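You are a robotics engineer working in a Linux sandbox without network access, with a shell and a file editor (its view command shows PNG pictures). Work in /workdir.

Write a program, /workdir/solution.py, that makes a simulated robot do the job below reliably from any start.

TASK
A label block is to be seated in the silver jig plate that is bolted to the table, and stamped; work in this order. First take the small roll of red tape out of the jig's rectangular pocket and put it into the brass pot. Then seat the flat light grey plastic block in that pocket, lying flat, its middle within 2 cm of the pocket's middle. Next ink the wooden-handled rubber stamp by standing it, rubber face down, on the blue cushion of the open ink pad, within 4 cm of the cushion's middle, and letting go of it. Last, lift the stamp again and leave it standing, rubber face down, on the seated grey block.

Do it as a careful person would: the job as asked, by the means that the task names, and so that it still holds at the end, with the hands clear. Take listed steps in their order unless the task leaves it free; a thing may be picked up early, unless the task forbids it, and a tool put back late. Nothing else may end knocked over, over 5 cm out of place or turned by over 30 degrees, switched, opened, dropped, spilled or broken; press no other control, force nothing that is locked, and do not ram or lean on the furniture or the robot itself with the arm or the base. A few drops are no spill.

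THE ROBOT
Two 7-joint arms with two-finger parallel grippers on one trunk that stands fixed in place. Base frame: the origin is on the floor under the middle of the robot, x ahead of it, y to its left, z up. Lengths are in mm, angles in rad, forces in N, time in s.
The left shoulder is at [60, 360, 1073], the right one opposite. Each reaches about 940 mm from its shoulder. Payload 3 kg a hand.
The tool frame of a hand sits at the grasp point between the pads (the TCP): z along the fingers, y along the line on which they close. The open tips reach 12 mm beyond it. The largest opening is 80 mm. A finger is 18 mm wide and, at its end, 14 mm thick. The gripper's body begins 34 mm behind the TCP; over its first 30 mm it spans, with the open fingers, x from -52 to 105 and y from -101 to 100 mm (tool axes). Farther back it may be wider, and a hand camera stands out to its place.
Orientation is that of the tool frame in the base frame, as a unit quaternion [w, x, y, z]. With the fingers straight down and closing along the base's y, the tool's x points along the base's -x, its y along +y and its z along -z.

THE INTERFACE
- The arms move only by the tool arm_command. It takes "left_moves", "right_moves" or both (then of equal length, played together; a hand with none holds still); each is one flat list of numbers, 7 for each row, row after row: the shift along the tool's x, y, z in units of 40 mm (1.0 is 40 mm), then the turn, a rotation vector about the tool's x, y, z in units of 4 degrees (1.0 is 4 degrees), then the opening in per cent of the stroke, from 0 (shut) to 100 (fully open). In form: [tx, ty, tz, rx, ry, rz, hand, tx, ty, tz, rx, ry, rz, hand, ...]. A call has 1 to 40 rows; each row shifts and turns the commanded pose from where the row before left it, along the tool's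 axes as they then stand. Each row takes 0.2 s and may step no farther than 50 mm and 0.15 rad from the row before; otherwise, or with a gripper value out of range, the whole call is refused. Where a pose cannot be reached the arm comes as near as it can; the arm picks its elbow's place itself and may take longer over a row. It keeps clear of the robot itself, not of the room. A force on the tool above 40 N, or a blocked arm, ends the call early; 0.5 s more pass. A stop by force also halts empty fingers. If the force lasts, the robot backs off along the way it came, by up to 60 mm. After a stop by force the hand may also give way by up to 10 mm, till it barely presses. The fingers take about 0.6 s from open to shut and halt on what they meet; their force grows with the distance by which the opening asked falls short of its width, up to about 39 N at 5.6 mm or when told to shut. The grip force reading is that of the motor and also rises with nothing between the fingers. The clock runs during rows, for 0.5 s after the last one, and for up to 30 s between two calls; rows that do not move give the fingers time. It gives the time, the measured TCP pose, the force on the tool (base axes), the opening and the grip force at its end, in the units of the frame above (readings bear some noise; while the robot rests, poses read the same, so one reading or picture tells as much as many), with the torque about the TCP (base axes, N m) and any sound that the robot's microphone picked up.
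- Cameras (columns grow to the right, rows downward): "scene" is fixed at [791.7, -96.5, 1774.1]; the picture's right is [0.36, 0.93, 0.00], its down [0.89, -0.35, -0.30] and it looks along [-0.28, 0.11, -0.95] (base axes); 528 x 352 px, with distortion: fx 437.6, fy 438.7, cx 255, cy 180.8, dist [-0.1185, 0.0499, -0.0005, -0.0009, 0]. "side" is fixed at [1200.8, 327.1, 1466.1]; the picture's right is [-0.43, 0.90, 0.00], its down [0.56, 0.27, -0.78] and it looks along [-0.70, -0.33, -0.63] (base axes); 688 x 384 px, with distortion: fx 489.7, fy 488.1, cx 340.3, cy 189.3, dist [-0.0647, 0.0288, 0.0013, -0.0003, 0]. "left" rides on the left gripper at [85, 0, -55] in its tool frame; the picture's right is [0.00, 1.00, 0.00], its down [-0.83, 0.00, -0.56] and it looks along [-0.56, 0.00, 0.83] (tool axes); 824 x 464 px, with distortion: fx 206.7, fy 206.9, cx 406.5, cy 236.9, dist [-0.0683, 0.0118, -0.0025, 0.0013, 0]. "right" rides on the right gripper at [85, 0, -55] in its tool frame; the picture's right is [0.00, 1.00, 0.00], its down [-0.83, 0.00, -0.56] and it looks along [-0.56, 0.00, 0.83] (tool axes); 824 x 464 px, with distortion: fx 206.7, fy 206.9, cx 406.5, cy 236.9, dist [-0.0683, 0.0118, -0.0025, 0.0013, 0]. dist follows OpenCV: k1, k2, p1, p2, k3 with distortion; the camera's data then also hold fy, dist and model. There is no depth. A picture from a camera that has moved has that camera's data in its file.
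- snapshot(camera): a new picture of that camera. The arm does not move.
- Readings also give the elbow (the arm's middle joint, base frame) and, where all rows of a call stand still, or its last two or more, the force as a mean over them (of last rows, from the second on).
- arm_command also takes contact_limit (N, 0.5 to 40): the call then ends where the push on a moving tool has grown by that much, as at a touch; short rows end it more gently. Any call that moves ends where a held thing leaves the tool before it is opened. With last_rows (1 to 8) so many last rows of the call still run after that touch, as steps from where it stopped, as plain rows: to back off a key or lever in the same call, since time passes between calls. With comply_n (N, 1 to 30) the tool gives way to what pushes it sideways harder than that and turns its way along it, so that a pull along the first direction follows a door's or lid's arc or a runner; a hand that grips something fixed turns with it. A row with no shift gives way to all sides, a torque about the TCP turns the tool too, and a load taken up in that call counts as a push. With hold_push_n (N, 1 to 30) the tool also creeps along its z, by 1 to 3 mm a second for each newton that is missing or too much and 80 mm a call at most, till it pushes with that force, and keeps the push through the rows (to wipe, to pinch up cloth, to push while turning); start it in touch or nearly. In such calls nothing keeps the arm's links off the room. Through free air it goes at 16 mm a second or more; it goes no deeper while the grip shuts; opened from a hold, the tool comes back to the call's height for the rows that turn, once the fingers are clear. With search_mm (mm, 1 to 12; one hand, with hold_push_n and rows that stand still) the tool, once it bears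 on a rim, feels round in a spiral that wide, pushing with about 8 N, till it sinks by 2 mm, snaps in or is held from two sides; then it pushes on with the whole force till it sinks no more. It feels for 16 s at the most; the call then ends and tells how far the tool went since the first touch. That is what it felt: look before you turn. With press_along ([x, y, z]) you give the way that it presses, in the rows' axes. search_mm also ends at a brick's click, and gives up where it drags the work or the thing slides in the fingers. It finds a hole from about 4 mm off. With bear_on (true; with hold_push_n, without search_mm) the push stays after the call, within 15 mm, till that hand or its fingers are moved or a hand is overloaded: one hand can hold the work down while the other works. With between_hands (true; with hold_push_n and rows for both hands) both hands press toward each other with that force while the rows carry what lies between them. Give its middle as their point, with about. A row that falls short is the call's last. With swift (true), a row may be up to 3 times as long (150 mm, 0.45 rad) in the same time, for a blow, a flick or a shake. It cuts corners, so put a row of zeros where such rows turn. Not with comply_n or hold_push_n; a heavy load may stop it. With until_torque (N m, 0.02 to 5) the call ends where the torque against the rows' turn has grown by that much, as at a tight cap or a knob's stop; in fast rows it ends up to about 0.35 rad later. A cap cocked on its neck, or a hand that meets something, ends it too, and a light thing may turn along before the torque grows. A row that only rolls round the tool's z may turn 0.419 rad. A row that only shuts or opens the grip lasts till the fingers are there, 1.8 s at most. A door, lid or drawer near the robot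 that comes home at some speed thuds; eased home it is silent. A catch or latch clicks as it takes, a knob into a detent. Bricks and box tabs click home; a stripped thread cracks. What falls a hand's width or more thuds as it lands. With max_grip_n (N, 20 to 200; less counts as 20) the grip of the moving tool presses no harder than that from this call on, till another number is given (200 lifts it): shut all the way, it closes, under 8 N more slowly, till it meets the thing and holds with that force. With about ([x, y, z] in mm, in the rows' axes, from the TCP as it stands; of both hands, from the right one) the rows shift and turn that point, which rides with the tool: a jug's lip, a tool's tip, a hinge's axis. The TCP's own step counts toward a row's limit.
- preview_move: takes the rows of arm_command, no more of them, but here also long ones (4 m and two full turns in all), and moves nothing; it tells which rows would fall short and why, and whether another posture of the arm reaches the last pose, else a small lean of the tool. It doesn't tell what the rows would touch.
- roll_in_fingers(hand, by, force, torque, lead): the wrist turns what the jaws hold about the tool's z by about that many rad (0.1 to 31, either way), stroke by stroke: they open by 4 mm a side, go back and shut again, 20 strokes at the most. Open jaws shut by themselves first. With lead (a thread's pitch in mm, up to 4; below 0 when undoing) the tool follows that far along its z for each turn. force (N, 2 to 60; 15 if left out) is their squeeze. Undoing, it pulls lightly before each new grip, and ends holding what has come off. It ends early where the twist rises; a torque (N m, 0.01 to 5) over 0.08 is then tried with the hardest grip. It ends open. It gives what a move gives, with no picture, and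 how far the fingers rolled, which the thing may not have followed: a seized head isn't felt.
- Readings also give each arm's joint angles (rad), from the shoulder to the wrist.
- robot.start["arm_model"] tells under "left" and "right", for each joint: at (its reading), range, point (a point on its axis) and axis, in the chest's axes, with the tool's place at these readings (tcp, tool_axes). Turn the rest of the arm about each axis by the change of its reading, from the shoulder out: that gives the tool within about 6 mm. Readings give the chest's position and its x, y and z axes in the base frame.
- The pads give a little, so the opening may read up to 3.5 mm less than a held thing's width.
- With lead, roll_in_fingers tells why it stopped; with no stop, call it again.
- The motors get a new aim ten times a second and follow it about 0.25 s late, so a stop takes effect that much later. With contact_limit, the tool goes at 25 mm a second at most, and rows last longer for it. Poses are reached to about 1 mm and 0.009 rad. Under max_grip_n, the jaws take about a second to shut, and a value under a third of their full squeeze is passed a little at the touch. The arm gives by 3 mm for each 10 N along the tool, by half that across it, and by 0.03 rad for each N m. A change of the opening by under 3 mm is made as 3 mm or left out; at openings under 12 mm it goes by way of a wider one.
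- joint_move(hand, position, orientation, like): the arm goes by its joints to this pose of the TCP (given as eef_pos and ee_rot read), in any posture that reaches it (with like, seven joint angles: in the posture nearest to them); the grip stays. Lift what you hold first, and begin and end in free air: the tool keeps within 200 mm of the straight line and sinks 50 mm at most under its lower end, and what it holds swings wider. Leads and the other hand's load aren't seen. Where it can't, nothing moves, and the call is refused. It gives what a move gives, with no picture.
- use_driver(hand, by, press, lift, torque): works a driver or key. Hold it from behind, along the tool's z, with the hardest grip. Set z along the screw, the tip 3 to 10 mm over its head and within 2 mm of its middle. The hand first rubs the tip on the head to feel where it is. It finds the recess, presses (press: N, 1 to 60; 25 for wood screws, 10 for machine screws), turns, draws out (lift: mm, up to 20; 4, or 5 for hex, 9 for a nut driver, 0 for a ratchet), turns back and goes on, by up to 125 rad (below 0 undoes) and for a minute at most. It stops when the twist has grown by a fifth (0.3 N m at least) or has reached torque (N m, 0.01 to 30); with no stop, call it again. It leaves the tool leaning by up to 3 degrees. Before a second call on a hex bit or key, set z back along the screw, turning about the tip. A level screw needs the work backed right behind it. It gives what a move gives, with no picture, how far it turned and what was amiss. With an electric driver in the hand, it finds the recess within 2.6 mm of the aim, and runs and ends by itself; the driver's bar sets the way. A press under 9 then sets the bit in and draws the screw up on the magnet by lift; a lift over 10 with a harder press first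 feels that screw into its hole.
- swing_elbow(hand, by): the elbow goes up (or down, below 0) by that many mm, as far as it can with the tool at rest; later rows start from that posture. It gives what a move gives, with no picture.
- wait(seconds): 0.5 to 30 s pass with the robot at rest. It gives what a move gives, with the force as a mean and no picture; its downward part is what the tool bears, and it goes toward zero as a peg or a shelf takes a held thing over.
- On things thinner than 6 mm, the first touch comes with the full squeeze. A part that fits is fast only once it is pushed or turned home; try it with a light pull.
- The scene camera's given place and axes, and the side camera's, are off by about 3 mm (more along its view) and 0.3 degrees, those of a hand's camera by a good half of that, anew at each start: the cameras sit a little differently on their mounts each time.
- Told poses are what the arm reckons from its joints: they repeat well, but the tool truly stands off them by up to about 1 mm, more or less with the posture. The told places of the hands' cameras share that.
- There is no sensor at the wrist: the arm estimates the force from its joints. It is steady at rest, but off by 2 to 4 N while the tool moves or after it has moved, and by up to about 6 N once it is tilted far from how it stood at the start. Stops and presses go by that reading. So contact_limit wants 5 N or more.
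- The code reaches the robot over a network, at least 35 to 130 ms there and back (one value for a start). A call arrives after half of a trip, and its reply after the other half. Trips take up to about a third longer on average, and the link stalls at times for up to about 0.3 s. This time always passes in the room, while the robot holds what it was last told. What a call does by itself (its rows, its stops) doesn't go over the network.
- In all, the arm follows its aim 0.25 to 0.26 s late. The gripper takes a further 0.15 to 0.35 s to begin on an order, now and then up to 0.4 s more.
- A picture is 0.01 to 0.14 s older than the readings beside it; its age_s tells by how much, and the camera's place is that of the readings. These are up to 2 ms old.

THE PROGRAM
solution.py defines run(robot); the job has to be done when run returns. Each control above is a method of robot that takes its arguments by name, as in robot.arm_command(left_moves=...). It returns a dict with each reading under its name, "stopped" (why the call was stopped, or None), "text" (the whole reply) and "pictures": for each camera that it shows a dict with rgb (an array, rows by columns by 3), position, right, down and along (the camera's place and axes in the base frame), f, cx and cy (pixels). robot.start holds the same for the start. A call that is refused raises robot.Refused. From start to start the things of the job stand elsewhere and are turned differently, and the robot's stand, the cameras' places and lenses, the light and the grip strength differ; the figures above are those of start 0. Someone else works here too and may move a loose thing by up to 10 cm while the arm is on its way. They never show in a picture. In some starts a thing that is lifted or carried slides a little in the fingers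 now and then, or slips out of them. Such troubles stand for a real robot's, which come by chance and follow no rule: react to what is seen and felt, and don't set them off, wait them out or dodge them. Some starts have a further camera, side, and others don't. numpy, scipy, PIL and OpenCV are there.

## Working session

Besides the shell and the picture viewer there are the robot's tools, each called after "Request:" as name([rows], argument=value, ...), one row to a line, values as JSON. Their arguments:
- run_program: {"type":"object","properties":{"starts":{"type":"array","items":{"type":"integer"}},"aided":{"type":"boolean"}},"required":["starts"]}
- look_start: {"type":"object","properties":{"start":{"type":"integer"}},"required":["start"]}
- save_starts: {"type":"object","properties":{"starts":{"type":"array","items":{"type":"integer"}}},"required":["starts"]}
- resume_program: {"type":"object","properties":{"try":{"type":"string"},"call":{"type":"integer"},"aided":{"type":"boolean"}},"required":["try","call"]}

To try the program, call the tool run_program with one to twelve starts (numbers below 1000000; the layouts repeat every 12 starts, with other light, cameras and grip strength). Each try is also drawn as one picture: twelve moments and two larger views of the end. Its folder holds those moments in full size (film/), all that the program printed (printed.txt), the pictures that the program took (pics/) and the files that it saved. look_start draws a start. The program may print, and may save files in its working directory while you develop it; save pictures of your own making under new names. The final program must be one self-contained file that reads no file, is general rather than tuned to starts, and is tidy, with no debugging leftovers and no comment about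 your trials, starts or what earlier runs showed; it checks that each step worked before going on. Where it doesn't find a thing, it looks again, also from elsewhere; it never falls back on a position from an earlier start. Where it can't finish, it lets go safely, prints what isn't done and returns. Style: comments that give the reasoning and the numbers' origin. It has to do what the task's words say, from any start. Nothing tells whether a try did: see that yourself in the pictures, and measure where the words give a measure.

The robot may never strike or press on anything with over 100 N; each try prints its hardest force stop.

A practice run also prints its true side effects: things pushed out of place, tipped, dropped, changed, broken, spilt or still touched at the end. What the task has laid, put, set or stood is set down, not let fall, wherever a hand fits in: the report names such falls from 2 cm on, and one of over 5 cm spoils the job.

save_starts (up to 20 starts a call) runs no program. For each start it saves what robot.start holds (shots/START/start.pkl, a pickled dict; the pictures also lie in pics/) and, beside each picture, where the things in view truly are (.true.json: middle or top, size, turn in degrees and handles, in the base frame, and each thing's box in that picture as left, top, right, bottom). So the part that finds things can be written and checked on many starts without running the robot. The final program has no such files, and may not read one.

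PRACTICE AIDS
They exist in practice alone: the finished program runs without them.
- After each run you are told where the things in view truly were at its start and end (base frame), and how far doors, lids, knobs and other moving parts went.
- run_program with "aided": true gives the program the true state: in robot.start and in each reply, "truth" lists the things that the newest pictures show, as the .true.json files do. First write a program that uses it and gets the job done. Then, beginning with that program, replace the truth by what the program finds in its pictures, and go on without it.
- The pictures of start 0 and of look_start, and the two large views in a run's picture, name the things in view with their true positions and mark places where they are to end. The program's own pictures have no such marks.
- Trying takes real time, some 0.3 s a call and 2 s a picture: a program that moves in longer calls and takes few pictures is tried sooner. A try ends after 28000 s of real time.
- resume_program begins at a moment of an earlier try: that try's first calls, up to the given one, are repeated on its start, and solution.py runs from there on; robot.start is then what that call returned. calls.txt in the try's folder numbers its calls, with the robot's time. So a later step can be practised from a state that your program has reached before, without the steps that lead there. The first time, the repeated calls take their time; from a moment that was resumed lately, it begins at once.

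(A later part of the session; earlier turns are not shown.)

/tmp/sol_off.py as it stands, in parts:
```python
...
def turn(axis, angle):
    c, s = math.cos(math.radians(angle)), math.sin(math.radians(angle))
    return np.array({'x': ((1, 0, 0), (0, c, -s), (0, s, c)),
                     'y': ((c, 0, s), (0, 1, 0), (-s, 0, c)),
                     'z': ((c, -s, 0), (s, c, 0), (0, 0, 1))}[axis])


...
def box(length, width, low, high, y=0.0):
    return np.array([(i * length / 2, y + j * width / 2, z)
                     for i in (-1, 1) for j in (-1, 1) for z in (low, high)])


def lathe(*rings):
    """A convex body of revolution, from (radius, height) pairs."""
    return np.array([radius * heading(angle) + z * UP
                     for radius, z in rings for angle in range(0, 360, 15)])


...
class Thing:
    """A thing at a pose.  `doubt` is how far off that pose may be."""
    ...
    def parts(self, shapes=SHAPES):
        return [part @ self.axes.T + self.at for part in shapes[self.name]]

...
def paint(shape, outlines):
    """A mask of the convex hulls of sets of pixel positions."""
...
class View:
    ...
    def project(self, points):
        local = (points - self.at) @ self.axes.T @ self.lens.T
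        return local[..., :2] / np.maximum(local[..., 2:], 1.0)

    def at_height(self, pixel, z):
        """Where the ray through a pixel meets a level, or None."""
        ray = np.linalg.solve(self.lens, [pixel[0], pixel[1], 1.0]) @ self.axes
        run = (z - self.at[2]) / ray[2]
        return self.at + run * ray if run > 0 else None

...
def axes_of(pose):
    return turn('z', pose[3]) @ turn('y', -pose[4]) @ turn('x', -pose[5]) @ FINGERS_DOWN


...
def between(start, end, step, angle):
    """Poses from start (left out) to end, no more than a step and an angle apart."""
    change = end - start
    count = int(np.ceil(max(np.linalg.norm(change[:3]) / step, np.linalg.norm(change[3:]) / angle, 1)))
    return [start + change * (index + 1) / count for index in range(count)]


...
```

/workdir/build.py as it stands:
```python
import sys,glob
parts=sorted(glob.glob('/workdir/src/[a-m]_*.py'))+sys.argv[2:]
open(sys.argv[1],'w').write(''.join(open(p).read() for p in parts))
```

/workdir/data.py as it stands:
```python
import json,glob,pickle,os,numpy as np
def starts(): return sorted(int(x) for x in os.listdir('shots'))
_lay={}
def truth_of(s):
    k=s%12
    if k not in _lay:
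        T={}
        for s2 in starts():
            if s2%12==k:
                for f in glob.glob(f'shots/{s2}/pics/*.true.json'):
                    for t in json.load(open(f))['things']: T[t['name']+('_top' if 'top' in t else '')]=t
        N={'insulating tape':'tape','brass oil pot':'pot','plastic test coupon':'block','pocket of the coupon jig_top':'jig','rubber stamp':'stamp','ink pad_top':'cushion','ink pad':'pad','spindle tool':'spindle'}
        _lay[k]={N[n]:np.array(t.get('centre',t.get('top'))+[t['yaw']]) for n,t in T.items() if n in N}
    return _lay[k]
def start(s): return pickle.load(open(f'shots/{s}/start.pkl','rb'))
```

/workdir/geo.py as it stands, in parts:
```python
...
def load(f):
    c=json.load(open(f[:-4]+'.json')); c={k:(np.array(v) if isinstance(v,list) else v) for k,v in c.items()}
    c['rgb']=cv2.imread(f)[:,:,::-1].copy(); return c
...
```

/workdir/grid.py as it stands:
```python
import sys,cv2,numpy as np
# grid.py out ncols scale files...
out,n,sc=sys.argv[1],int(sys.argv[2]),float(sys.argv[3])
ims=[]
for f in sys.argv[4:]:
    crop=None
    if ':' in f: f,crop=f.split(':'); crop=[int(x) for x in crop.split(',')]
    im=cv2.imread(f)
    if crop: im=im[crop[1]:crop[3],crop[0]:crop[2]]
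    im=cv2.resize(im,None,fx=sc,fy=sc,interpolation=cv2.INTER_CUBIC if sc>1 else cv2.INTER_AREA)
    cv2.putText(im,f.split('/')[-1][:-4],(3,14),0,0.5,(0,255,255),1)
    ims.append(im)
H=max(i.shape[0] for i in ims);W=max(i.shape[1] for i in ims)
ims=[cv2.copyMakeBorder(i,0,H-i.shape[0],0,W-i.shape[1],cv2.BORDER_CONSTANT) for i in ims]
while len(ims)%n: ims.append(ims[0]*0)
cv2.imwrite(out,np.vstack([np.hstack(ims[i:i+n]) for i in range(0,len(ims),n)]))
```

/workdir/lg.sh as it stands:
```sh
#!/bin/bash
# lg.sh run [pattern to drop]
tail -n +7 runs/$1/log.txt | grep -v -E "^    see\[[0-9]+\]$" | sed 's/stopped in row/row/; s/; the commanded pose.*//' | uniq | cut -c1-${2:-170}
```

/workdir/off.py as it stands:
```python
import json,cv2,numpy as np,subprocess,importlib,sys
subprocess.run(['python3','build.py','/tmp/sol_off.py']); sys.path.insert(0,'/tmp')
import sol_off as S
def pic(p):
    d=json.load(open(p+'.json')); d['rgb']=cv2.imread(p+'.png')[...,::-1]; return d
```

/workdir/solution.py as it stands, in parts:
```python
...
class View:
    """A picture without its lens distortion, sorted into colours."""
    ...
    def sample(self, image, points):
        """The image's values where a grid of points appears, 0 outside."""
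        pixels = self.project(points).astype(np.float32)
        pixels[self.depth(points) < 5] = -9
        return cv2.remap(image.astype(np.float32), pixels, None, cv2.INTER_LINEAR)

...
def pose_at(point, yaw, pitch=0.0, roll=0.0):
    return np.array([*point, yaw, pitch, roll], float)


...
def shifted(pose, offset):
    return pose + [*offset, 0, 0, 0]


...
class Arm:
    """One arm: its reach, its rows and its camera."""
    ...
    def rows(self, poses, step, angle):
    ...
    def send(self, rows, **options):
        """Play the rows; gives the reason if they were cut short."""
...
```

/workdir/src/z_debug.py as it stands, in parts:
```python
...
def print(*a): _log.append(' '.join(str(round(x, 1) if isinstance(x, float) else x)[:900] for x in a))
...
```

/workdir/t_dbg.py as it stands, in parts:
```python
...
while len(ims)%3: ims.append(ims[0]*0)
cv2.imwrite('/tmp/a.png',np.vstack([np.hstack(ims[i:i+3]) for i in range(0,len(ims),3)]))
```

```bash
cd /workdir && cat > dev/ik1.py <<'E'
import sys; sys.path.insert(0,'/workdir')
from off import *
import pickle,time
from scipy.spatial.transform import Rotation as R
np.set_printoptions(precision=0,suppress=True,linewidth=200)
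m,c,out=pickle.load(open('runs/013_start0/joints.pkl','rb'))
def rot(a,t):
    K=np.array([[0,-a[2],a[1]],[a[2],0,-a[0]],[-a[1],a[0],0]]); return np.eye(3)+np.sin(t)*K+(1-np.cos(t))*K@K
def fk(side,q):
    M=m[side]; A=np.eye(3); t=np.array(c,float); P=[];X=[]
    for p,a,d in zip(np.array(M['point']),np.array(M['axis']),q-np.array(M['at'])):
        P.append(A@p+t); X.append(A@a); r=rot(a/np.linalg.norm(a),d); t=t+A@(p-r@p); A=A@r
    return np.array(P),np.array(X),A@M['tcp']+t,A@np.array(M['tool_axes']).T
def follow(side,q,poses,w,k,lam):
    lo,hi=np.array(m[side]['range']).T
    for pose in poses:
        for it in range(3):
            P,X,p,A=fk(side,q)
            e=np.r_[(pose[:3]-p)/1000,R.from_matrix(S.axes_of(pose)@A.T).as_rotvec()]
            J=np.vstack([np.cross(X,p-P).T/1000,X.T])
            Ji=(J*w).T@np.linalg.inv((J*w)@J.T+lam*np.eye(6))
            mid=(lo+hi)/2 if k[1]==0 else np.array(m[side]['at'])
            q=np.clip(q+Ji@e+(np.eye(7)-Ji@J)@(k[0]*(mid-q)),lo,hi)
    return q
for k in ((0,0),(0.003,0),(0.01,0),(0.003,1),(0.01,1),(0.03,1)):
    E=[]
    for side,pose,txt,seq in out:
        if len(seq)<2: continue
        q=follow(side,np.array(seq[0][1]),S.between(seq[0][0],pose,45,7),np.ones(7),k,1e-5)
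        P=fk(side,q)[0]; P2=fk(side,np.array(seq[-1][1]))[0]
        E.append([np.degrees(np.abs(q-seq[-1][1]).max()),np.linalg.norm(P[3]-P2[3]),np.linalg.norm(P[5]-P2[5])])
    E=np.array(E); print(k,np.median(E,0),E.max(0)); print(E[:,0])
E
python3 dev/ik1.py
```

```text
(0, 0) [1. 2. 2.] [112. 236.  61.]
[  1.   5.   1.   1.   0.   2.   1.   0.   1.   0.   2.   0.   3.   3.   3.   2.   1.   1. 112.  16.   1.  18.   1.   0.   0.   0.   2.   1.   1.   1.   1.   1.   1.   1.   1.   1.   1.   2.   0.
   1.   0.   1.   0.   2.]
(0.003, 0) [2. 3. 2.] [117. 186.  45.]
[  2.   5.   2.   2.   1.   0.   6.  10.   1.   3.   5.   4.   2.   8.   6.   5.   1.   2. 117.  12.   5.  18.   1.   0.   0.   1.   1.   1.   1.   0.   1.   2.   1.   1.   1.   1.   0.   0.   2.
   1.   1.   2.   2.   1.]
(0.01, 0) [4. 6. 3.] [126. 158.  36.]
[  6.   5.   3.   4.   2.   2.  15.  23.   6.  10.  13.  12.  13.  18.  21.  11.   4.   6. 126.   7.  12.  19.   1.   0.   1.   2.   2.   1.   1.   3.   4.   4.   1.   1.   1.   1.   2.   3.   7.
   2.   1.   4.   5.   0.]
(0.003, 1) [1. 3. 2.] [116. 187.  48.]
[  0.   5.   3.   2.   1.   0.   8.  10.   1.   3.   4.   3.   2.   8.   7.   5.   1.   2. 116.  13.   6.  19.   1.   0.   0.   0.   1.   1.   1.   0.   1.   0.   1.   1.   1.   1.   1.   0.   2.
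   1.   1.   3.   2.   1.]
(0.01, 1) [4. 4. 2.] [126. 160.  37.]
[  1.   5.   5.   6.   2.   4.  17.  22.   6.   7.   9.  11.  14.  18.  22.  11.   4.   9. 126.  10.  16.  21.   1.   0.   0.   1.   2.   1.   2.   2.   1.   1.   0.   1.   1.   2.   0.   2.   5.
   2.   1.   6.   7.   0.]
(0.03, 1) [7. 9. 4.] [135. 215.  36.]
[  2.   4.  10.  12.   6.  12.  28.  28.  16.  13.  20.  27.  33.  35.  35.  21.  13.  21. 135.   5.  36.  22.   2.   1.   0.   1.   6.   3.   5.   4.   1.   2.   1.   1.   1.   5.   2.   8.  11.
   4.   2.  11.  11.   3.]
```

View /workdir/start0/pics/000_side.png

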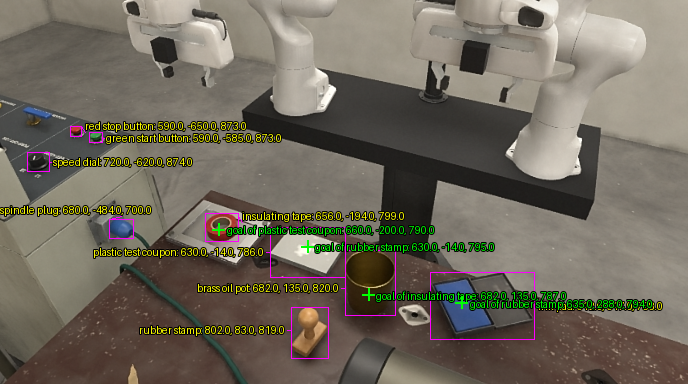

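```bash
cd /workdir && cat > dev/x2.py <<'E'

def run(robot):
    import time
    r = robot.start
    print('blocked', r['right_eef_pos'], r['right_ee_rot'], r['right_joint angles'], r['right_elbow'], 'arm_model' in r)
    arm = Arm.__new__(Arm); arm.robot, arm.side, arm.reading, arm.sign, arm.shoulder, arm.opening, arm.held = robot, 'right', r, -1, np.array([60, -360, 1073.]), 0, None
    print(arm.pose)
    arm.send(arm.rows([shifted(arm.pose, (-100, -50, 260))], 45, 7)); print(arm.pose, arm.reading['right_joint angles'], arm.reading['time_s'])
    def jm(pose, like):
        x, y, z, w = Rotation.from_matrix(axes_of(pose)).as_quat()
        try: arm.reading = robot.joint_move(hand='right', position=list(pose[:3]), orientation=[w, x, y, z], like=like)
        except robot.Refused as e: print('refused', e); return
        print(arm.pose.round(1), np.round(arm.reading['right_joint angles'], 2), arm.reading['time_s'], arm.reading['stopped'], arm.reading['text'][:100] )
    jm(pose_at((577.8, -277.8, 1080), 0), [0.068, -0.075, 0.087, 2.135, 0.007, 1.082, 0.152])
    jm(pose_at((577.8, -277.8, 1080), 0), [-0.4, -0.075, 0.587, 2.135, 0.007, 1.082, 0.152])
    jm(pose_at((742, -416, 1090), 61, 30), [-0.2, 0.3, 0, 1.7, -0.5, 0.9, -1.2])
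    jm(pose_at((577.8, -277.8, 1080), 0), [0.068, -0.075, 0.087, 2.135, 0.007, 1.082, 0.152])
    # touch the ports with the held tape / the hand
E
python3 build.py solution.py dev/x2.py
python3 - <<'E'
from off import *
v=S.View(pic('runs/012_start0/pics/004_scene'))
im=cv2.imread('runs/012_start0/pics/004_scene.png')
g=np.stack(np.meshgrid(np.arange(500,1000,1.),np.arange(-400,500,1.),[780.],indexing='ij'),-1)[:,:,0]
o=np.clip(v.sample(v.light,g)*1.3,0,255).astype(np.uint8); o=cv2.cvtColor(o,cv2.COLOR_GRAY2BGR)
for x in range(500,1000,100): cv2.putText(o,str(x),(2,x-500+10),0,0.4,(0,255,255)); o[x-500,::4]=(0,255,255)
for y in range(-400,500,100): cv2.putText(o,str(y),(y+400,495),0,0.4,(0,255,255)); o[::4,y+400]=(0,255,255)
cv2.imwrite('/tmp/a.png',o)
E
```

```text
(no output)
```

Request:
resume_program(try="012_start0", call=20)

```text
start 0: the program ran to its end; ended at 46 s after 5 calls; force stops 0; side effects: insulating tape is still touched; picture: runs/014_start0/film.png
truly, at the start (base frame, mm): insulating tape middle [656.0, -194.0, 799.0], turned 28.0 degrees; brass oil pot middle [682.0, 135.0, 820.0], turned 138.0 degrees; plastic test coupon middle [630.0, -14.0, 786.0], turned -90.0 degrees; pocket of the coupon jig top [660.0, -200.0, 790.0], turned -90.0 degrees; rubber stamp middle [802.0, 83.0, 819.0], turned -7.0 degrees; ink pad top [635.0, 288.0, 794.0], turned 38.0 degrees; green start button middle [590.0, -585.0, 873.0], slid to -0.0 (shut 0.0, open 5.0); ink pad middle [612.0, 317.0, 788.0], turned 38.0 degrees; speed dial middle [720.0, -620.0, 874.0], turned to 90.0 degrees (shut 0.0, open 270.0); red stop button middle [590.0, -650.0, 873.0], slid to -0.0 (shut 0.0, open 5.0); spindle plug middle [680.0, -484.0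, 700.0], turned 180.0 degrees
truly, at the end (base frame, mm): insulating tape middle [574.0, -278.0, 1065.0], turned -131.0 degrees; brass oil pot middle [682.0, 135.0, 820.0], turned 138.0 degrees; plastic test coupon middle [630.0, -14.0, 786.0], turned -90.0 degrees; pocket of the coupon jig top [660.0, -200.0, 790.0], turned -90.0 degrees; rubber stamp middle [802.0, 83.0, 819.0], turned -7.0 degrees; ink pad top [635.0, 288.0, 794.0], turned 38.0 degrees; green start button middle [590.0, -585.0, 873.0], slid to -0.0 (shut 0.0, open 5.0); speed dial middle [720.0, -620.0, 874.0], turned to 90.0 degrees (shut 0.0, open 270.0); red stop button middle [590.0, -650.0, 873.0], slid to -0.0 (shut 0.0, open 5.0); spindle plug middle [680.0, -484.0, 700.0], turned 180.0 degrees
truly, parts that move: green start button slides from 0 (shut) to 5 (open) mm: -0 at the start, -0 to -0 on the way, -0 at the end; speed dial turns from 0 (shut) to 270 (open) degrees: 90 at the start, 90 to 90 on the way, 90 at the end; red stop button slides from 0 (shut) to 5 (open) mm: -0 at the start, -0 to -0 on the way, -0 at the end; vacuum valve lever turns from 0 (shut) to 90 (open) degrees: 0 at the start, 0 to 0 on the way, 0 at the end; vacuum pump switch turns from 0 (shut) to 90 (open) degrees: 0 at the start, 0 to 0 on the way, 0 at the end
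blocked [789.6, -48.5, 838.7] [-0.004, 0.859, 0.002, 0.511] [1.086, 1.269, -0.794, 1.597, 0.419, -0.316, -2.517] [261.1, -104.9, 1112.1] True
[ 7.89600000e+02 -4.85000000e+01  8.38700000e+02  1.79921646e+02
 -6.14947564e+01  5.80211281e-01]
[ 6.90400000e+02 -9.94000000e+01  1.09700000e+03  1.80250746e+02
 -6.14366437e+01  2.50745793e-01] [1.607, 0.588, -1.246, 2.196, 0.234, -0.206, -2.693] 33.7
[ 5.7800e+02 -2.7810e+02  1.0801e+03  3.0000e-01 -0.0000e+00  1.0000e-01] [ 0.19 -0.08 -0.03  2.13 -0.    1.08  0.15] 38.6 None time_s: 38.6
left_eef_pos: [357.2, 627.5, 1149.9]
left_ee_rot: [0.001, -0.176, 0.984, 0.0]
left_forc
[ 5.7810e+02 -2.7840e+02  1.0801e+03 -2.0000e-01  0.0000e+00  1.0000e-01] [-0.37 -0.09  0.51  2.13  0.05  1.08  0.12] 40.4 None time_s: 40.4
left_eef_pos: [357.1, 627.6, 1149.9]
left_ee_rot: [0.001, -0.176, 0.984, 0.0]
left_forc
[ 742.1 -415.6 1090.4   60.9   30.     0. ] [-0.78  0.39  0.69  1.68  0.29  0.98 -1.36] 43.2 None time_s: 43.2
left_eef_pos: [357.2, 627.5, 1150.0]
left_ee_rot: [0.001, -0.176, 0.984, 0.0]
left_forc
[ 5.7780e+02 -2.7790e+02  1.0799e+03  3.0000e-01  1.0000e-01 -1.0000e-01] [ 0.01 -0.08  0.14  2.14  0.01  1.08  0.14] 46.0 None time_s: 46.0
left_eef_pos: [357.1, 627.7, 1149.8]
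left_ee_rot: [0.001, -0.176, 0.984, 0.0]
left_forc
```

View /tmp/a.png

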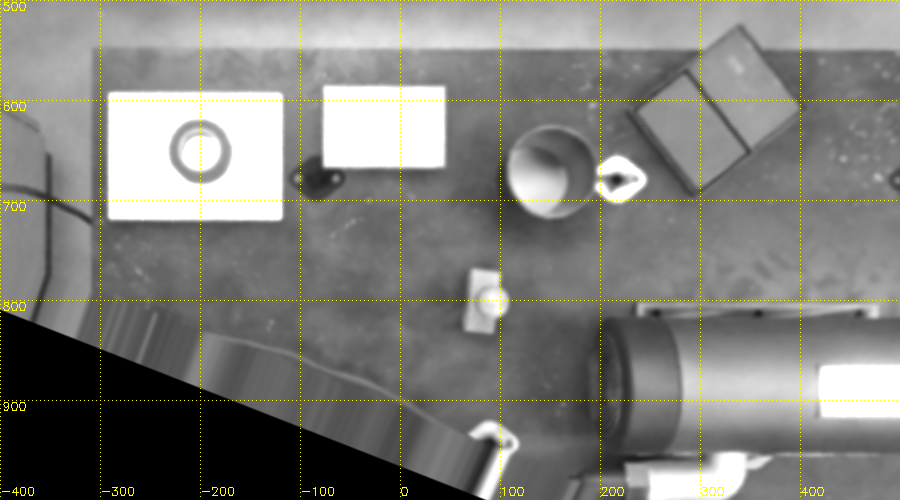

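```bash
cd /workdir && cat > /tmp/t.py <<'E'
exec(open('dev/ik1.py').read().split('for k in')[0])
np.set_printoptions(precision=2,suppress=True)
P,X,p,A=fk('right',np.array([1.086, 1.269, -0.794, 1.597, 0.419, -0.316, -2.517]))
print(P,X,p,A)
print(np.array(m['right']['tool_axes']))
import data
for s in (0,5,17,3,8): 
    st=data.start(s); print(st['chest position'],st['chest axes'],st['right_joint angles'],st['right_eef_pos'],st['right_ee_rot'],st['left_eef_pos'])
E
PYTHONPATH=/workdir python3 /tmp/t.py; python3 grid.py /tmp/a.png 2 1.0 runs/012_start0/film/$(ls runs/012_start0/film | sed -n 6p) runs/012_start0/film/$(ls runs/012_start0/film | sed -n 8p); python3 - <<'E'
import data,numpy as np
np.set_printoptions(precision=0,suppress=True)
for k in range(12): print(k,*[f"{n[:3]}{v[[0,1,3]]}" for n,v in data.truth_of(k).items() if n in('tape','pot','block','jig','stamp','cushion')])
E
```

```text
0 tap[ 656. -194.   28.] pot[682. 135. 138.] blo[630. -14. -90.] jig[ 660. -200.  -90.] sta[802.  83.  -7.] cus[635. 288.  38.]
1 tap[ 664. -252.  -23.] pot[ 814.   12. -179.] blo[586. 109. -90.] jig[ 660. -250.  -90.] sta[737. 157. -64.] cus[ 620.  313. -172.]
2 tap[ 667. -285.   95.] pot[ 808. -105. -163.] blo[619.  90. -90.] jig[ 660. -300.  -90.] sta[ 754.   98. -100.] cus[686. 263.  67.]
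3 tap[ 609. -232. -128.] pot[665.  80. -81.] blo[575. -56. -90.] jig[ 610. -250.  -90.] sta[ 773.   39. -109.] cus[517. 211. -87.]
4 tap[ 702. -226.  136.] pot[745. 197.  11.] blo[668.  33. -90.] jig[ 710. -200.  -90.] sta[887.  -9.  52.] cus[712. 307.   9.]
5 tap[ 256. -609.   52.] pot[ 531. -472.  -46.] blo[ 353. -408. -135.] jig[ 255. -608. -135.] sta[ 612. -522.  -61.] cus[ 560. -189. -159.]
6 tap[ 611. -208.  176.] pot[626. 147. -98.] blo[567. -52. -90.] jig[ 610. -200.  -90.] sta[829. 102. 112.] cus[671. 446.  30.]
7 tap[ 708. -319.  152.] pot[778.  60.  51.] blo[ 639. -114.  -90.] jig[ 710. -300.  -90.] sta[ 737.  -61. -109.] cus[709. 192. -20.]
8 tap[ 648. -246.  135.] pot[670. 100. -90.] blo[597. -47. -90.] jig[ 660. -250.  -90.] sta[854.  10.   4.] cus[696. 220.  30.]
9 tap[ 670. -281. -108.] pot[715. 131.  -9.] blo[597. 117. -90.] jig[ 660. -250.  -90.] sta[742. -82. 131.] cus[662. 274. -57.]
10 tap[ 660. -231.  -90.] pot[ 634.   80. -131.] blo[612. -76. -90.] jig[ 660. -250.  -90.] sta[ 871.   18. -155.] cus[ 661.  350. -159.]
11 tap[ 717. -239. -150.] pot[ 729.  170. -166.] blo[647. -63. -90.] jig[ 710. -250.  -90.] sta[ 873.   -9. -127.] cus[648. 276.   0.]Traceback (most recent call last):
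  File "/tmp/t.py", line 1, in <module>
    exec(open('dev/ik1.py').read().split('for k in')[0])
    ~~~~^^^^^^^^^^^^^^^^^^^^^^^^^^^^^^^^^^^^^^^^^^^^^^^^
  File "<string>", line 2, in <module>
  File "/workdir/off.py", line 1, in <module>
    import json,cv2,numpy as np,subprocess,importlib,sys
ModuleNotFoundError: No module named 'cv2'
```

```bash
cd /workdir && python3 /tmp/t.py
```

```text
[[  60.1  -360.   1073.1 ]
 [  60.1  -360.   1073.1 ]
 [ 200.7   -93.04 1167.02]
 [ 260.81 -105.29 1111.83]
 [ 574.04 -101.34  874.96]
 [ 574.04 -101.34  874.96]
 [ 701.6   -48.65  886.97]] [[ 0.    0.    1.  ]
 [-0.88  0.47  0.  ]
 [ 0.44  0.84  0.3 ]
 [-0.52  0.51 -0.68]
 [ 0.72 -0.17 -0.68]
 [-0.29  0.81 -0.51]
 [ 0.88  0.01 -0.48]] [789.45 -47.47 839.2 ] [[ 0.48  0.01  0.88]
 [-0.   -1.    0.01]
 [ 0.88 -0.01 -0.48]]
[[-1.  0. -0.]
 [ 0.  1. -0.]
 [ 0. -0. -1.]]
[0.1, -0.0, 1073.1] [[1.0, -0.0002, 0.0], [0.0002, 1.0, 0.0], [0.0, 0.0, 1.0]] [0.068, -0.075, 0.087, 2.135, 0.007, 1.082, 0.152] [577.8, -277.8, 1080.0] [0.0, 0.0, 1.0, 0.0] [522.0, 224.1, 1137.0]
[0.1, 0.0, 1073.1] [[1.0, 0.0002, 0.0], [-0.0002, 1.0, 0.0], [0.0, 0.0, 1.0]] [-1.484, -0.415, -0.059, 2.412, -0.026, 1.145, -1.527] [68.9, -779.6, 1104.7] [0.0, 0.0, 1.0, 0.0] [334.9, -30.5, 1152.9]
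[0.1, -0.0, 1073.0] [[1.0, 0.0002, 0.0], [-0.0002, 1.0, 0.0], [0.0, 0.0, 1.0]] [-1.478, -0.408, -0.065, 2.431, -0.03, 1.117, -1.525] [68.9, -779.9, 1094.8] [0.0, 0.0, 1.0, 0.0] [555.6, -42.2, 1085.4]
[-0.0, -0.1, 1072.9] [[1.0, -0.0002, 0.0], [0.0002, 1.0, 0.0], [0.0, 0.0, 1.0]] [0.213, -0.316, 0.148, 2.365, 0.052, 1.091, 0.33] [477.0, -197.1, 1087.3] [0.0, 0.0, 1.0, 0.0] [656.9, 183.8, 1075.8]
[0.0, -0.0, 1073.0] [[1.0, -0.0002, 0.0], [0.0002, 1.0, 0.0], [0.0, 0.0, 1.0]] [0.099, -0.309, 0.148, 2.166, 0.045, 1.281, 0.229] [507.3, -237.7, 1161.2] [0.001, 0.0, 1.0, 0.0] [557.9, 225.1, 1179.3]
```

```bash
cd /workdir && for s in 1 2 3; do grep -n -A3 "> settle_block" runs/012_start$s/log.txt | cut -c1-100; ls runs/012_start$s/pics/*right.png | sed 's/.*\///' | tr '\n' ' '; done; python3 - <<'E'
from off import *
v=S.View(pic('runs/012_start5/pics/075_right'))
raw=pic('runs/012_start5/pics/075_right')
K=np.array([[raw['f'],0,raw['cx']],[0,raw['fy'],raw['cy']],[0,0,1]])
for px in [(330,22),(700,40)]:
    u=cv2.undistortPoints(np.array([[px]],float),K,np.array(raw['dist']),P=v.lens)[0,0]; print(v.at_height(u,740),v.at_height(u,700))
E
```

```text
49:  > settle_block [92] t=128
50-      true block [ 662. -248.  796.] yaw -90 tilt 0  [95]
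51-    see[95]
52-   seat 0.3
000_right.png 005_right.png 010_right.png 021_right.png 028_right.png 032_right.png 044_right.png 051_right.png 055_right.png 058_right.png 062_right.png 074_right.png 078_right.png 089_right.png 103_right.png 116_right.png 52:  > settle_block [96] t=144
53-      true block [ 662. -299.  796.] yaw -90 tilt 0  [99]
54-    see[99]
55-   seat 0.8
000_right.png 005_right.png 010_right.png 021_right.png 028_right.png 032_right.png 051_right.png 054_right.png 064_right.png 072_right.png 076_right.png 079_right.png 083_right.png 095_right.png 108_right.png 120_right.png 54:  > settle_block [107] t=142
55-      true block [ 612. -250.  796.] yaw -90 tilt 0  [110]
56-    see[110]
57-   seat 0.4
000_right.png 005_right.png 010_right.png 021_right.png 028_right.png 032_right.png 035_right.png 046_right.png 054_right.png 058_right.png 061_right.png 065_right.png 077_right.png 080_right.png 092_right.png 095_right.png 107_right.png 119_right.png 132_right.png 142_right.png 145_right.png 155_right.png 162_right.png 165_right.png 175_right.png 182_right.png [ 204.02448539 -474.83242282  740.        ] [ 179.45061873 -487.3520979   700.        ]
[ 214.13914744 -115.53382967  740.        ] [191.31597954 -65.86421992 700.        ]
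```

```bash
cd /workdir && python3 grid.py /tmp/a.png 3 1.3 runs/012_start1/pics/116_right.png:240,60,580,340 runs/012_start2/pics/120_right.png:240,60,580,340 runs/012_start3/pics/132_right.png:240,60,580,340
```

```text
(no output)
```

View /tmp/a.png

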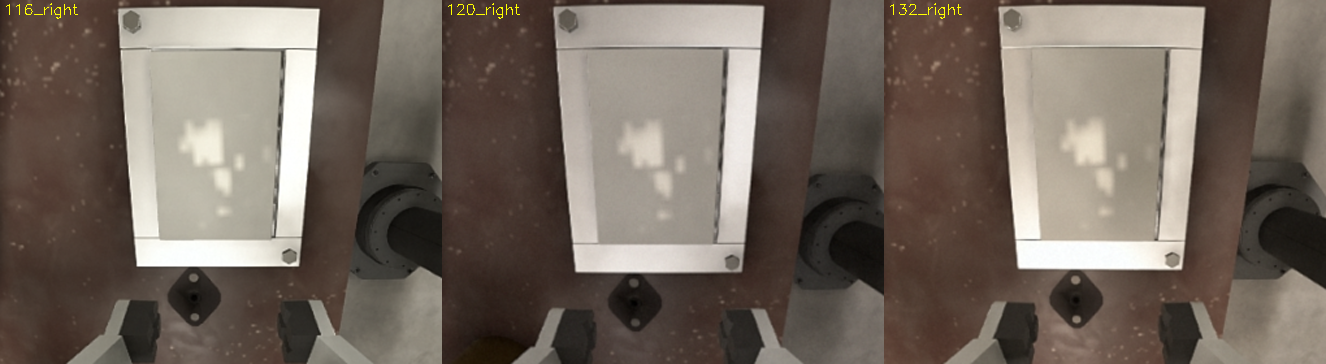

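```bash
cd /workdir && ./lg.sh 012_start1 150 | tail -28; ./lg.sh 012_start3 150 | tail -14
```

```text
    hold stamp moved [0. 0. 0.] 0.0d q0.75 err [ -4.2 -18.3   6.1] tilt 0.2 true 25
   down 10.0 True
    hold stamp moved [ 0.7  0.  -0.6] 0.3d q0.76 err [ -4.  -18.3   5.5] tilt 0.5 true 25
   down 9.7 True
  > survey [162] t=205
      true stamp [626. 426. 819.] yaw 176 tilt 0  [164]
    see[164] | pad e[-2.4 -2.6] -0.0d q0.81 ±14 | stamp e[-2.2 -2.7] 9.6d q0.69 ±15 MISSING ['pot']
    see[167] | pot e[1.9 0.3] q0.98 ±7
  > transfer [167] t=218 stamp pad
    see[170] | stamp e[ 1.2 -0.3] 3.6d q0.86 ±6
  > pick [172] t=224 left [ 627.2  425.7  840.  -150.     0.     0. ]
  > set_down [176] t=231 left ['pad', 'pad']
      true stamp [617. 309. 857.] yaw -175 tilt 0  [179]
    hold stamp moved [-5.9 -0.   2.7] -6.6d q0.87 err [-0.3 -0.3 -2.2] tilt 6.6 true 0
    see[179] | pad e[4.2 4.4] -0.9d q0.93 ±6
   down 0.6 True
      true stamp [625. 319. 833.] yaw -177 tilt 0  [185]
    see[185] | stamp e[2.  1.3] 11.1d q0.86 ±6
  > transfer [185] t=240 stamp block
    see[188] | stamp e[ 0.  -1.2] 14.6d q0.80 ±6
  > pick [190] t=246 left [ 625.   317.8  854.  -135.    30.     0. ]
  > set_down [194] t=253 left ['block', 'jig', 'block']
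      true stamp [ 661. -248.  868.] yaw -104 tilt 0  [197]
    hold stamp moved [-6.7  0.   4.5] 8.4d q0.79 err [  6.6 -13.   -2.5] tilt 8.2 true 0
   down 3.5 True
      true stamp [ 657. -237.  841.] yaw -102 tilt 0  [203]
    see[203] | stamp e[ 4.7 -4.7] 8.8d q0.76 ±6
END t 273.8 calls 204 cpu 18
    see[130] | pad e[ 3.3 -2.6] 0.1d q0.94 ±5
   down -1.7 True
      true stamp [524. 199. 833.] yaw -90 tilt 0  [136]
    see[136] | stamp e[-0.5  6.5] -4.2d q0.80 ±5
  > transfer [136] t=179 stamp block
    see[139] | stamp e[2.2 0.6] 13.7d q0.80 ±6
  > pick [141] t=184 right [526.2 199.6 854.  105.    0.    0. ]
  > set_down [145] t=191 right ['block', 'jig', 'block']
      true stamp [ 612. -250.  865.] yaw -104 tilt 0  [148]
    hold stamp moved [-9.6  0.   5.6] 1.1d q0.76 err [-0.6  9.7 -6.2] tilt 1.0 true 0
   down -5.4 False
      true stamp [ 612. -261.  841.] yaw -104 tilt 0  [154]
    see[154] | stamp e[1.6 2.1] 3.7d q0.77 ±6
END t 207.9 calls 155 cpu 16
```

```bash
cd /workdir && ./lg.sh 012_start1 150 | sed -n 46,78p; cat > /tmp/t.py <<'E'
import sys; sys.path.insert(0,'/workdir')
import glob,os
print([os.path.basename(f)[:-4] for f in sorted(glob.glob('runs/012_start1/pics/*.png'))][18:])
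print([os.path.basename(f)[:-4] for f in sorted(glob.glob('runs/012_start3/pics/*.png'))][18:])
E
python3 /tmp/t.py
```

```text
    see[104] | stamp e[4.4 2.5] 4.0d q0.84 ±6
    see[107] | stamp e[5.5 2.6] 0.8d q0.80 ±6
  > pick [109] t=155 left [742.5 159.6 840.   15.   30.    0. ]
  > set_down [113] t=162 left ['pad', 'pad']
      true stamp [619. 317. 857.] yaw -173 tilt 0  [116]
    hold stamp moved [ 2.1 -0.  -4. ] 22.2d q0.82 err [ -0.9 -16.8   0. ] tilt 22.2 true 0
    see[116] | pad e[2.1 4.3] -0.2d q0.92 ±5
      true stamp [623. 333. 852.] yaw -174 tilt 22  [119]
    hold stamp moved [-0.3  0.   2.1] 1.9d q0.80 err [ -1.4 -18.8   5. ] tilt 1.8 true 22
    see[119] | pad e[1.4 1.5] 0.2d q0.96 ±6
   down 9.9 True
    hold stamp moved [ 0.   0.  -0.1] 0.0d q0.79 err [ -1.2 -18.8   6.7] tilt 0.3 true 24
    see[126] | pad e[1.7 2.4] 0.3d q0.98 ±6
   down 10.3 True
    hold stamp moved [ 0.  -0.   0.9] -0.0d q0.79 err [ -1.1 -18.8   6.2] tilt 0.6 true 25
    see[133] | pad e[1.3 2.4] 0.2d q0.98 ±6
   down 9.5 True
Setback: the stamp catches on something on its way down
  > set_down [137] t=183 left []
      true stamp [628. 444. 838.] yaw 179 tilt 24  [140]
    hold stamp moved [ 0.3 -0.  -0.3] 0.8d q0.76 err [ -3.8 -18.9   6.2] tilt 0.7 true 24
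   down 10.0 True
    hold stamp moved [0. 0. 0.] 0.0d q0.75 err [ -4.2 -18.3   6.1] tilt 0.2 true 25
   down 10.0 True
    hold stamp moved [ 0.7  0.  -0.6] 0.3d q0.76 err [ -4.  -18.3   5.5] tilt 0.5 true 25
   down 9.7 True
  > survey [162] t=205
      true stamp [626. 426. 819.] yaw 176 tilt 0  [164]
    see[164] | pad e[-2.4 -2.6] -0.0d q0.81 ±14 | stamp e[-2.2 -2.7] 9.6d q0.69 ±15 MISSING ['pot']
    see[167] | pot e[1.9 0.3] q0.98 ±7
  > transfer [167] t=218 stamp pad
    see[170] | stamp e[ 1.2 -0.3] 3.6d q0.86 ±6
  > pick [172] t=224 left [ 627.2  425.7  840.  -150.     0.     0. ]
['089_right', '103_right', '116_right', '127_left', '130_left', '140_left', '144_left', '151_left', '159_left', '166_left', '174_left', '181_left', '193_scene', '196_left', '200_left', '209_left', '216_left', '219_left', '229_left', '236_left']
['080_right', '092_right', '095_right', '107_right', '119_right', '132_right', '142_right', '145_right', '155_right', '162_right', '165_right', '175_right', '182_right']
```

```bash
cd /workdir && r=runs/012_start1/pics; r3=runs/012_start3/pics; c=300,130,520,380; python3 grid.py /tmp/a.png 4 1.5 $r/130_left.png:$c $r/140_left.png:$c $r/144_left.png:$c $r/209_left.png:$c $r/219_left.png:$c $r/229_left.png:$c $r3/165_right.png:$c $r3/175_right.png:$c
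```

```text
(no output)
```

View /tmp/a.png

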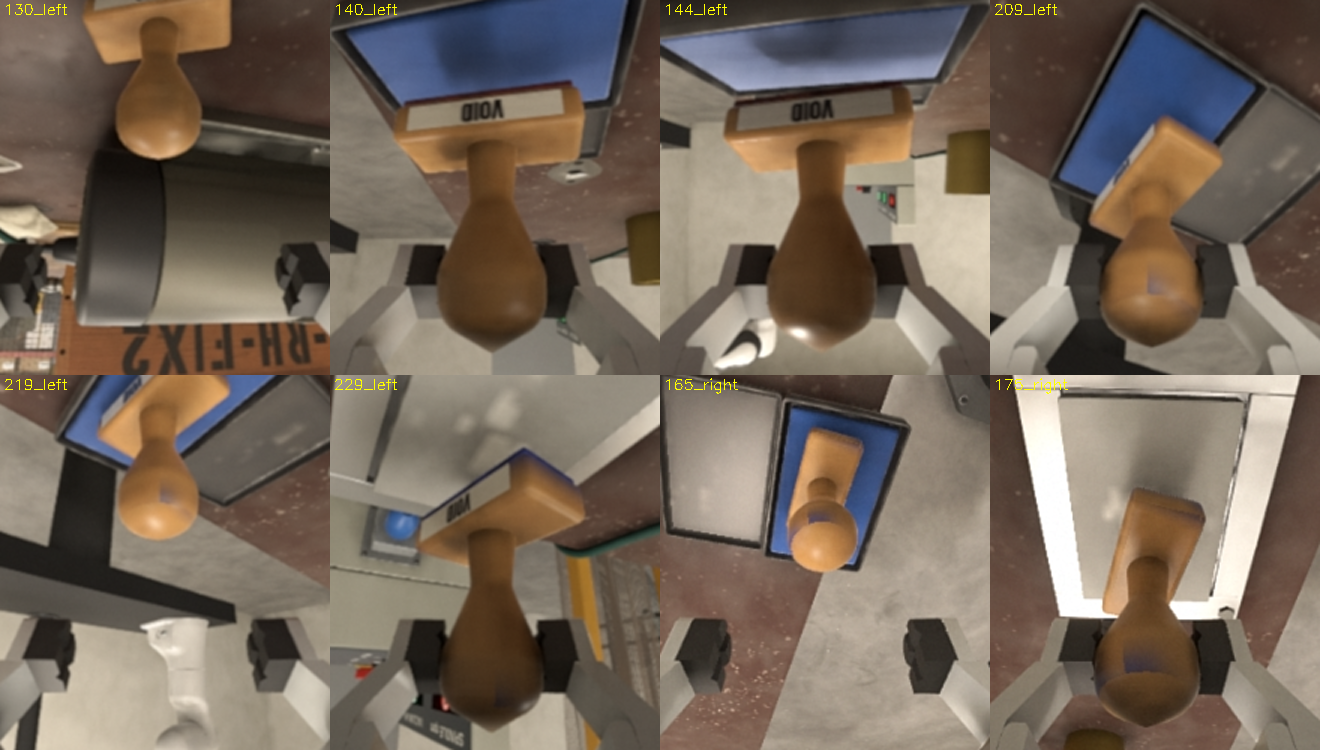

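```bash
cd /workdir && cat > dev/stamp_shape.py <<'E'
import sys; sys.path.insert(0,'/workdir')
from off import *
from scipy.optimize import minimize
np.set_printoptions(precision=1,suppress=True,linewidth=200)
r='runs/012_start1/pics/'; r3='runs/012_start3/pics/'
D=[(r+'130_left',(737,157,819),-64),(r+'140_left',(619,317,857),-173),(r+'209_left',(617,309,857),-175),(r+'219_left',(625,319,833),-177),(r+'229_left',(661,-248,868),-104),(r3+'165_right',(524,199,833),-90),(r3+'175_right',(612,-250,865),-104),(r+'200_left',(626,426,819),176)]
V=[S.View(pic(d[0])) for d in D]
tiles=[]
for (f,c,yaw),v in zip(D,V):
    th=S.Thing('stamp',np.array(c)-39*S.UP,S.turn('z',yaw))
    p=pic(f); K=np.array([[p['f'],0,p['cx']],[0,p['fy'],p['cy']],[0,0,1]])
    mp=cv2.initUndistortRectifyMap(K,np.array(p['dist']),None,v.lens,v.shape[::-1],cv2.CV_32FC1); im=cv2.remap(p['rgb'][...,::-1].copy(),*mp,1)
    px=v.project(np.vstack(th.parts())); m=(px.min(0)+px.max(0))/2; s=300/(np.ptp(px,axis=0).max()*1.15); A=np.array([[s,0,150-s*m[0]],[0,s,150-s*m[1]]])
    t=cv2.warpAffine(im,A,(300,300),flags=2)
    mk=cv2.warpAffine(v.colour['stamp'].astype(np.uint8)*255,A,(300,300))>127
    cv2.drawContours(t,cv2.findContours(mk.astype(np.uint8),1,1)[0],-1,(255,255,255),1)
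    for part in th.parts(): cv2.polylines(t,[cv2.convexHull((v.project(part)*s+A[:,2]).astype(np.int32))],True,(0,255,0),1)
    tiles.append(t)
cv2.imwrite('/tmp/a.png',np.vstack([np.hstack(tiles[:4]),np.hstack(tiles[4:])]))
E
python3 dev/stamp_shape.py
```

```text
(no output)
```

View /tmp/a.png

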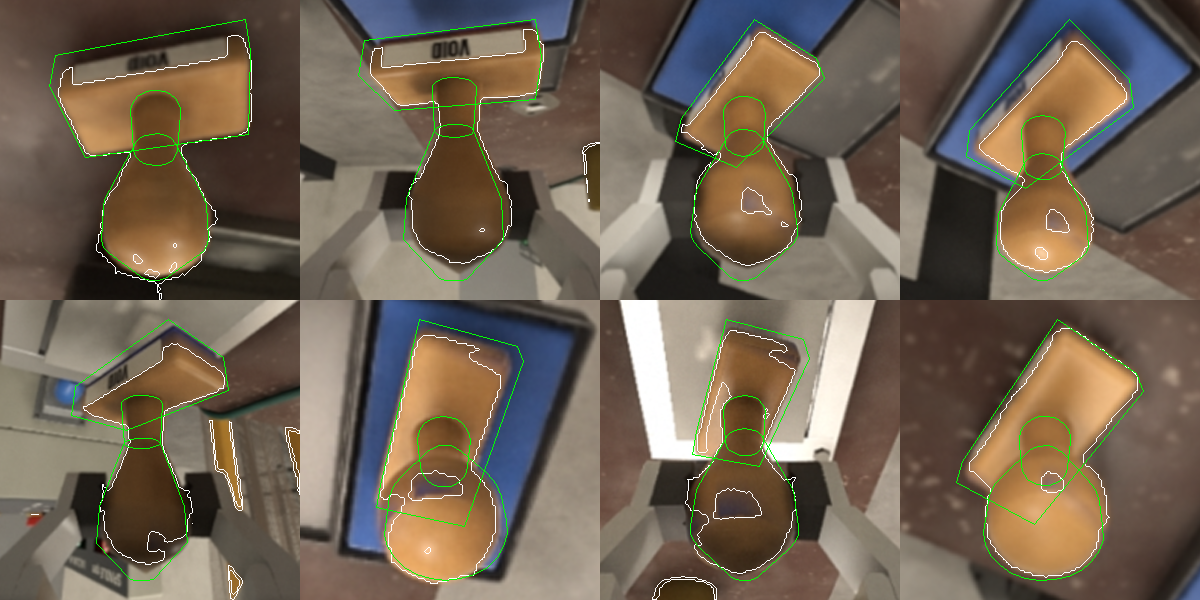

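```bash
cd /workdir && cat > dev/stamp_shape2.py <<'E'
exec(open('dev/stamp_shape.py').read().split('tiles=[]')[0])
def shape(p):
    L,W,zt,zb,rs,r1,z1,r2,z2,r3,z3,r4,z4=p
    top=[S.box(L,W,zt,zt),S.lathe((rs,zt),(rs,34)),S.lathe((rs,34),(r1,z1),(r2,z2),(r3,z3),(r4,z4))]
    return top,[S.box(L,W,zb,zt)]
C=[]
for (f,c,yaw),v in zip(D,V):
    th=S.Thing('stamp',np.array(c)-39*S.UP,S.turn('z',yaw))
    px=v.project(np.vstack(th.parts())); m=(px.min(0)+px.max(0))/2; s=240/(np.ptp(px,axis=0).max()*1.25); A=np.array([[s,0,120-s*m[0]],[0,s,120-s*m[1]]])
    mk=v.colour['stamp'].astype(np.uint8); 
    cs=cv2.findContours(mk,cv2.RETR_EXTERNAL,1)[0]; cv2.drawContours(mk,cs,-1,1,-1)
    C.append((v,th,s,A,cv2.warpAffine(cv2.GaussianBlur(mk-np.float32(0.5),(0,0),1.0),A,(240,240))))
def sc(k,p,o):
    v,th,s,A,w=C[k]; top,side=shape(p)
    f=lambda parts:S.paint(w.shape,[v.project(q@th.axes.T+th.at+[o[0],o[1],0])*s+A[:,2] for q in parts])>0
    a=f(top); b=f(side)&~a
    return w[a].sum()+np.maximum(w,0)[b].sum()-0.1*b.sum()
p=np.array([58,28,17,5,7,13.5,52,15,61,11.5,71,2,77.]); O=np.zeros((len(C),2))
for it in range(3):
    for k in range(len(C)): O[k]=minimize(lambda o:-sc(k,p,o),O[k],method='Nelder-Mead',options=dict(initial_simplex=O[k]+np.vstack([[0,0],np.eye(2)]),maxfev=50)).x
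    for st in (1,0.5):
      for i in range(len(p)):
        p=max([p+d*st*np.eye(len(p))[i] for d in (0,-1,1,-2,2)],key=lambda q:sum(sc(k,q,O[k]) for k in range(len(C))))
    print(p)
print(O.T)
E
python3 dev/stamp_shape2.py
```

```text
[59.  28.  16.   8.   6.5 13.5 53.  16.  59.  12.  71.   0.  74. ]
[60.  28.  15.  10.5  6.5 13.5 53.  16.  59.  12.  71.   0.  74. ]
[60.  28.5 15.  11.   6.5 13.5 53.  16.  59.  12.  71.   0.  74. ]
[[ 2.   1.8  2.8  2.2  1.1  2.   1.2  2.4]
 [ 1.2  0.5  1.   0.8  0.8  1.4 -0.2  0.4]]
```

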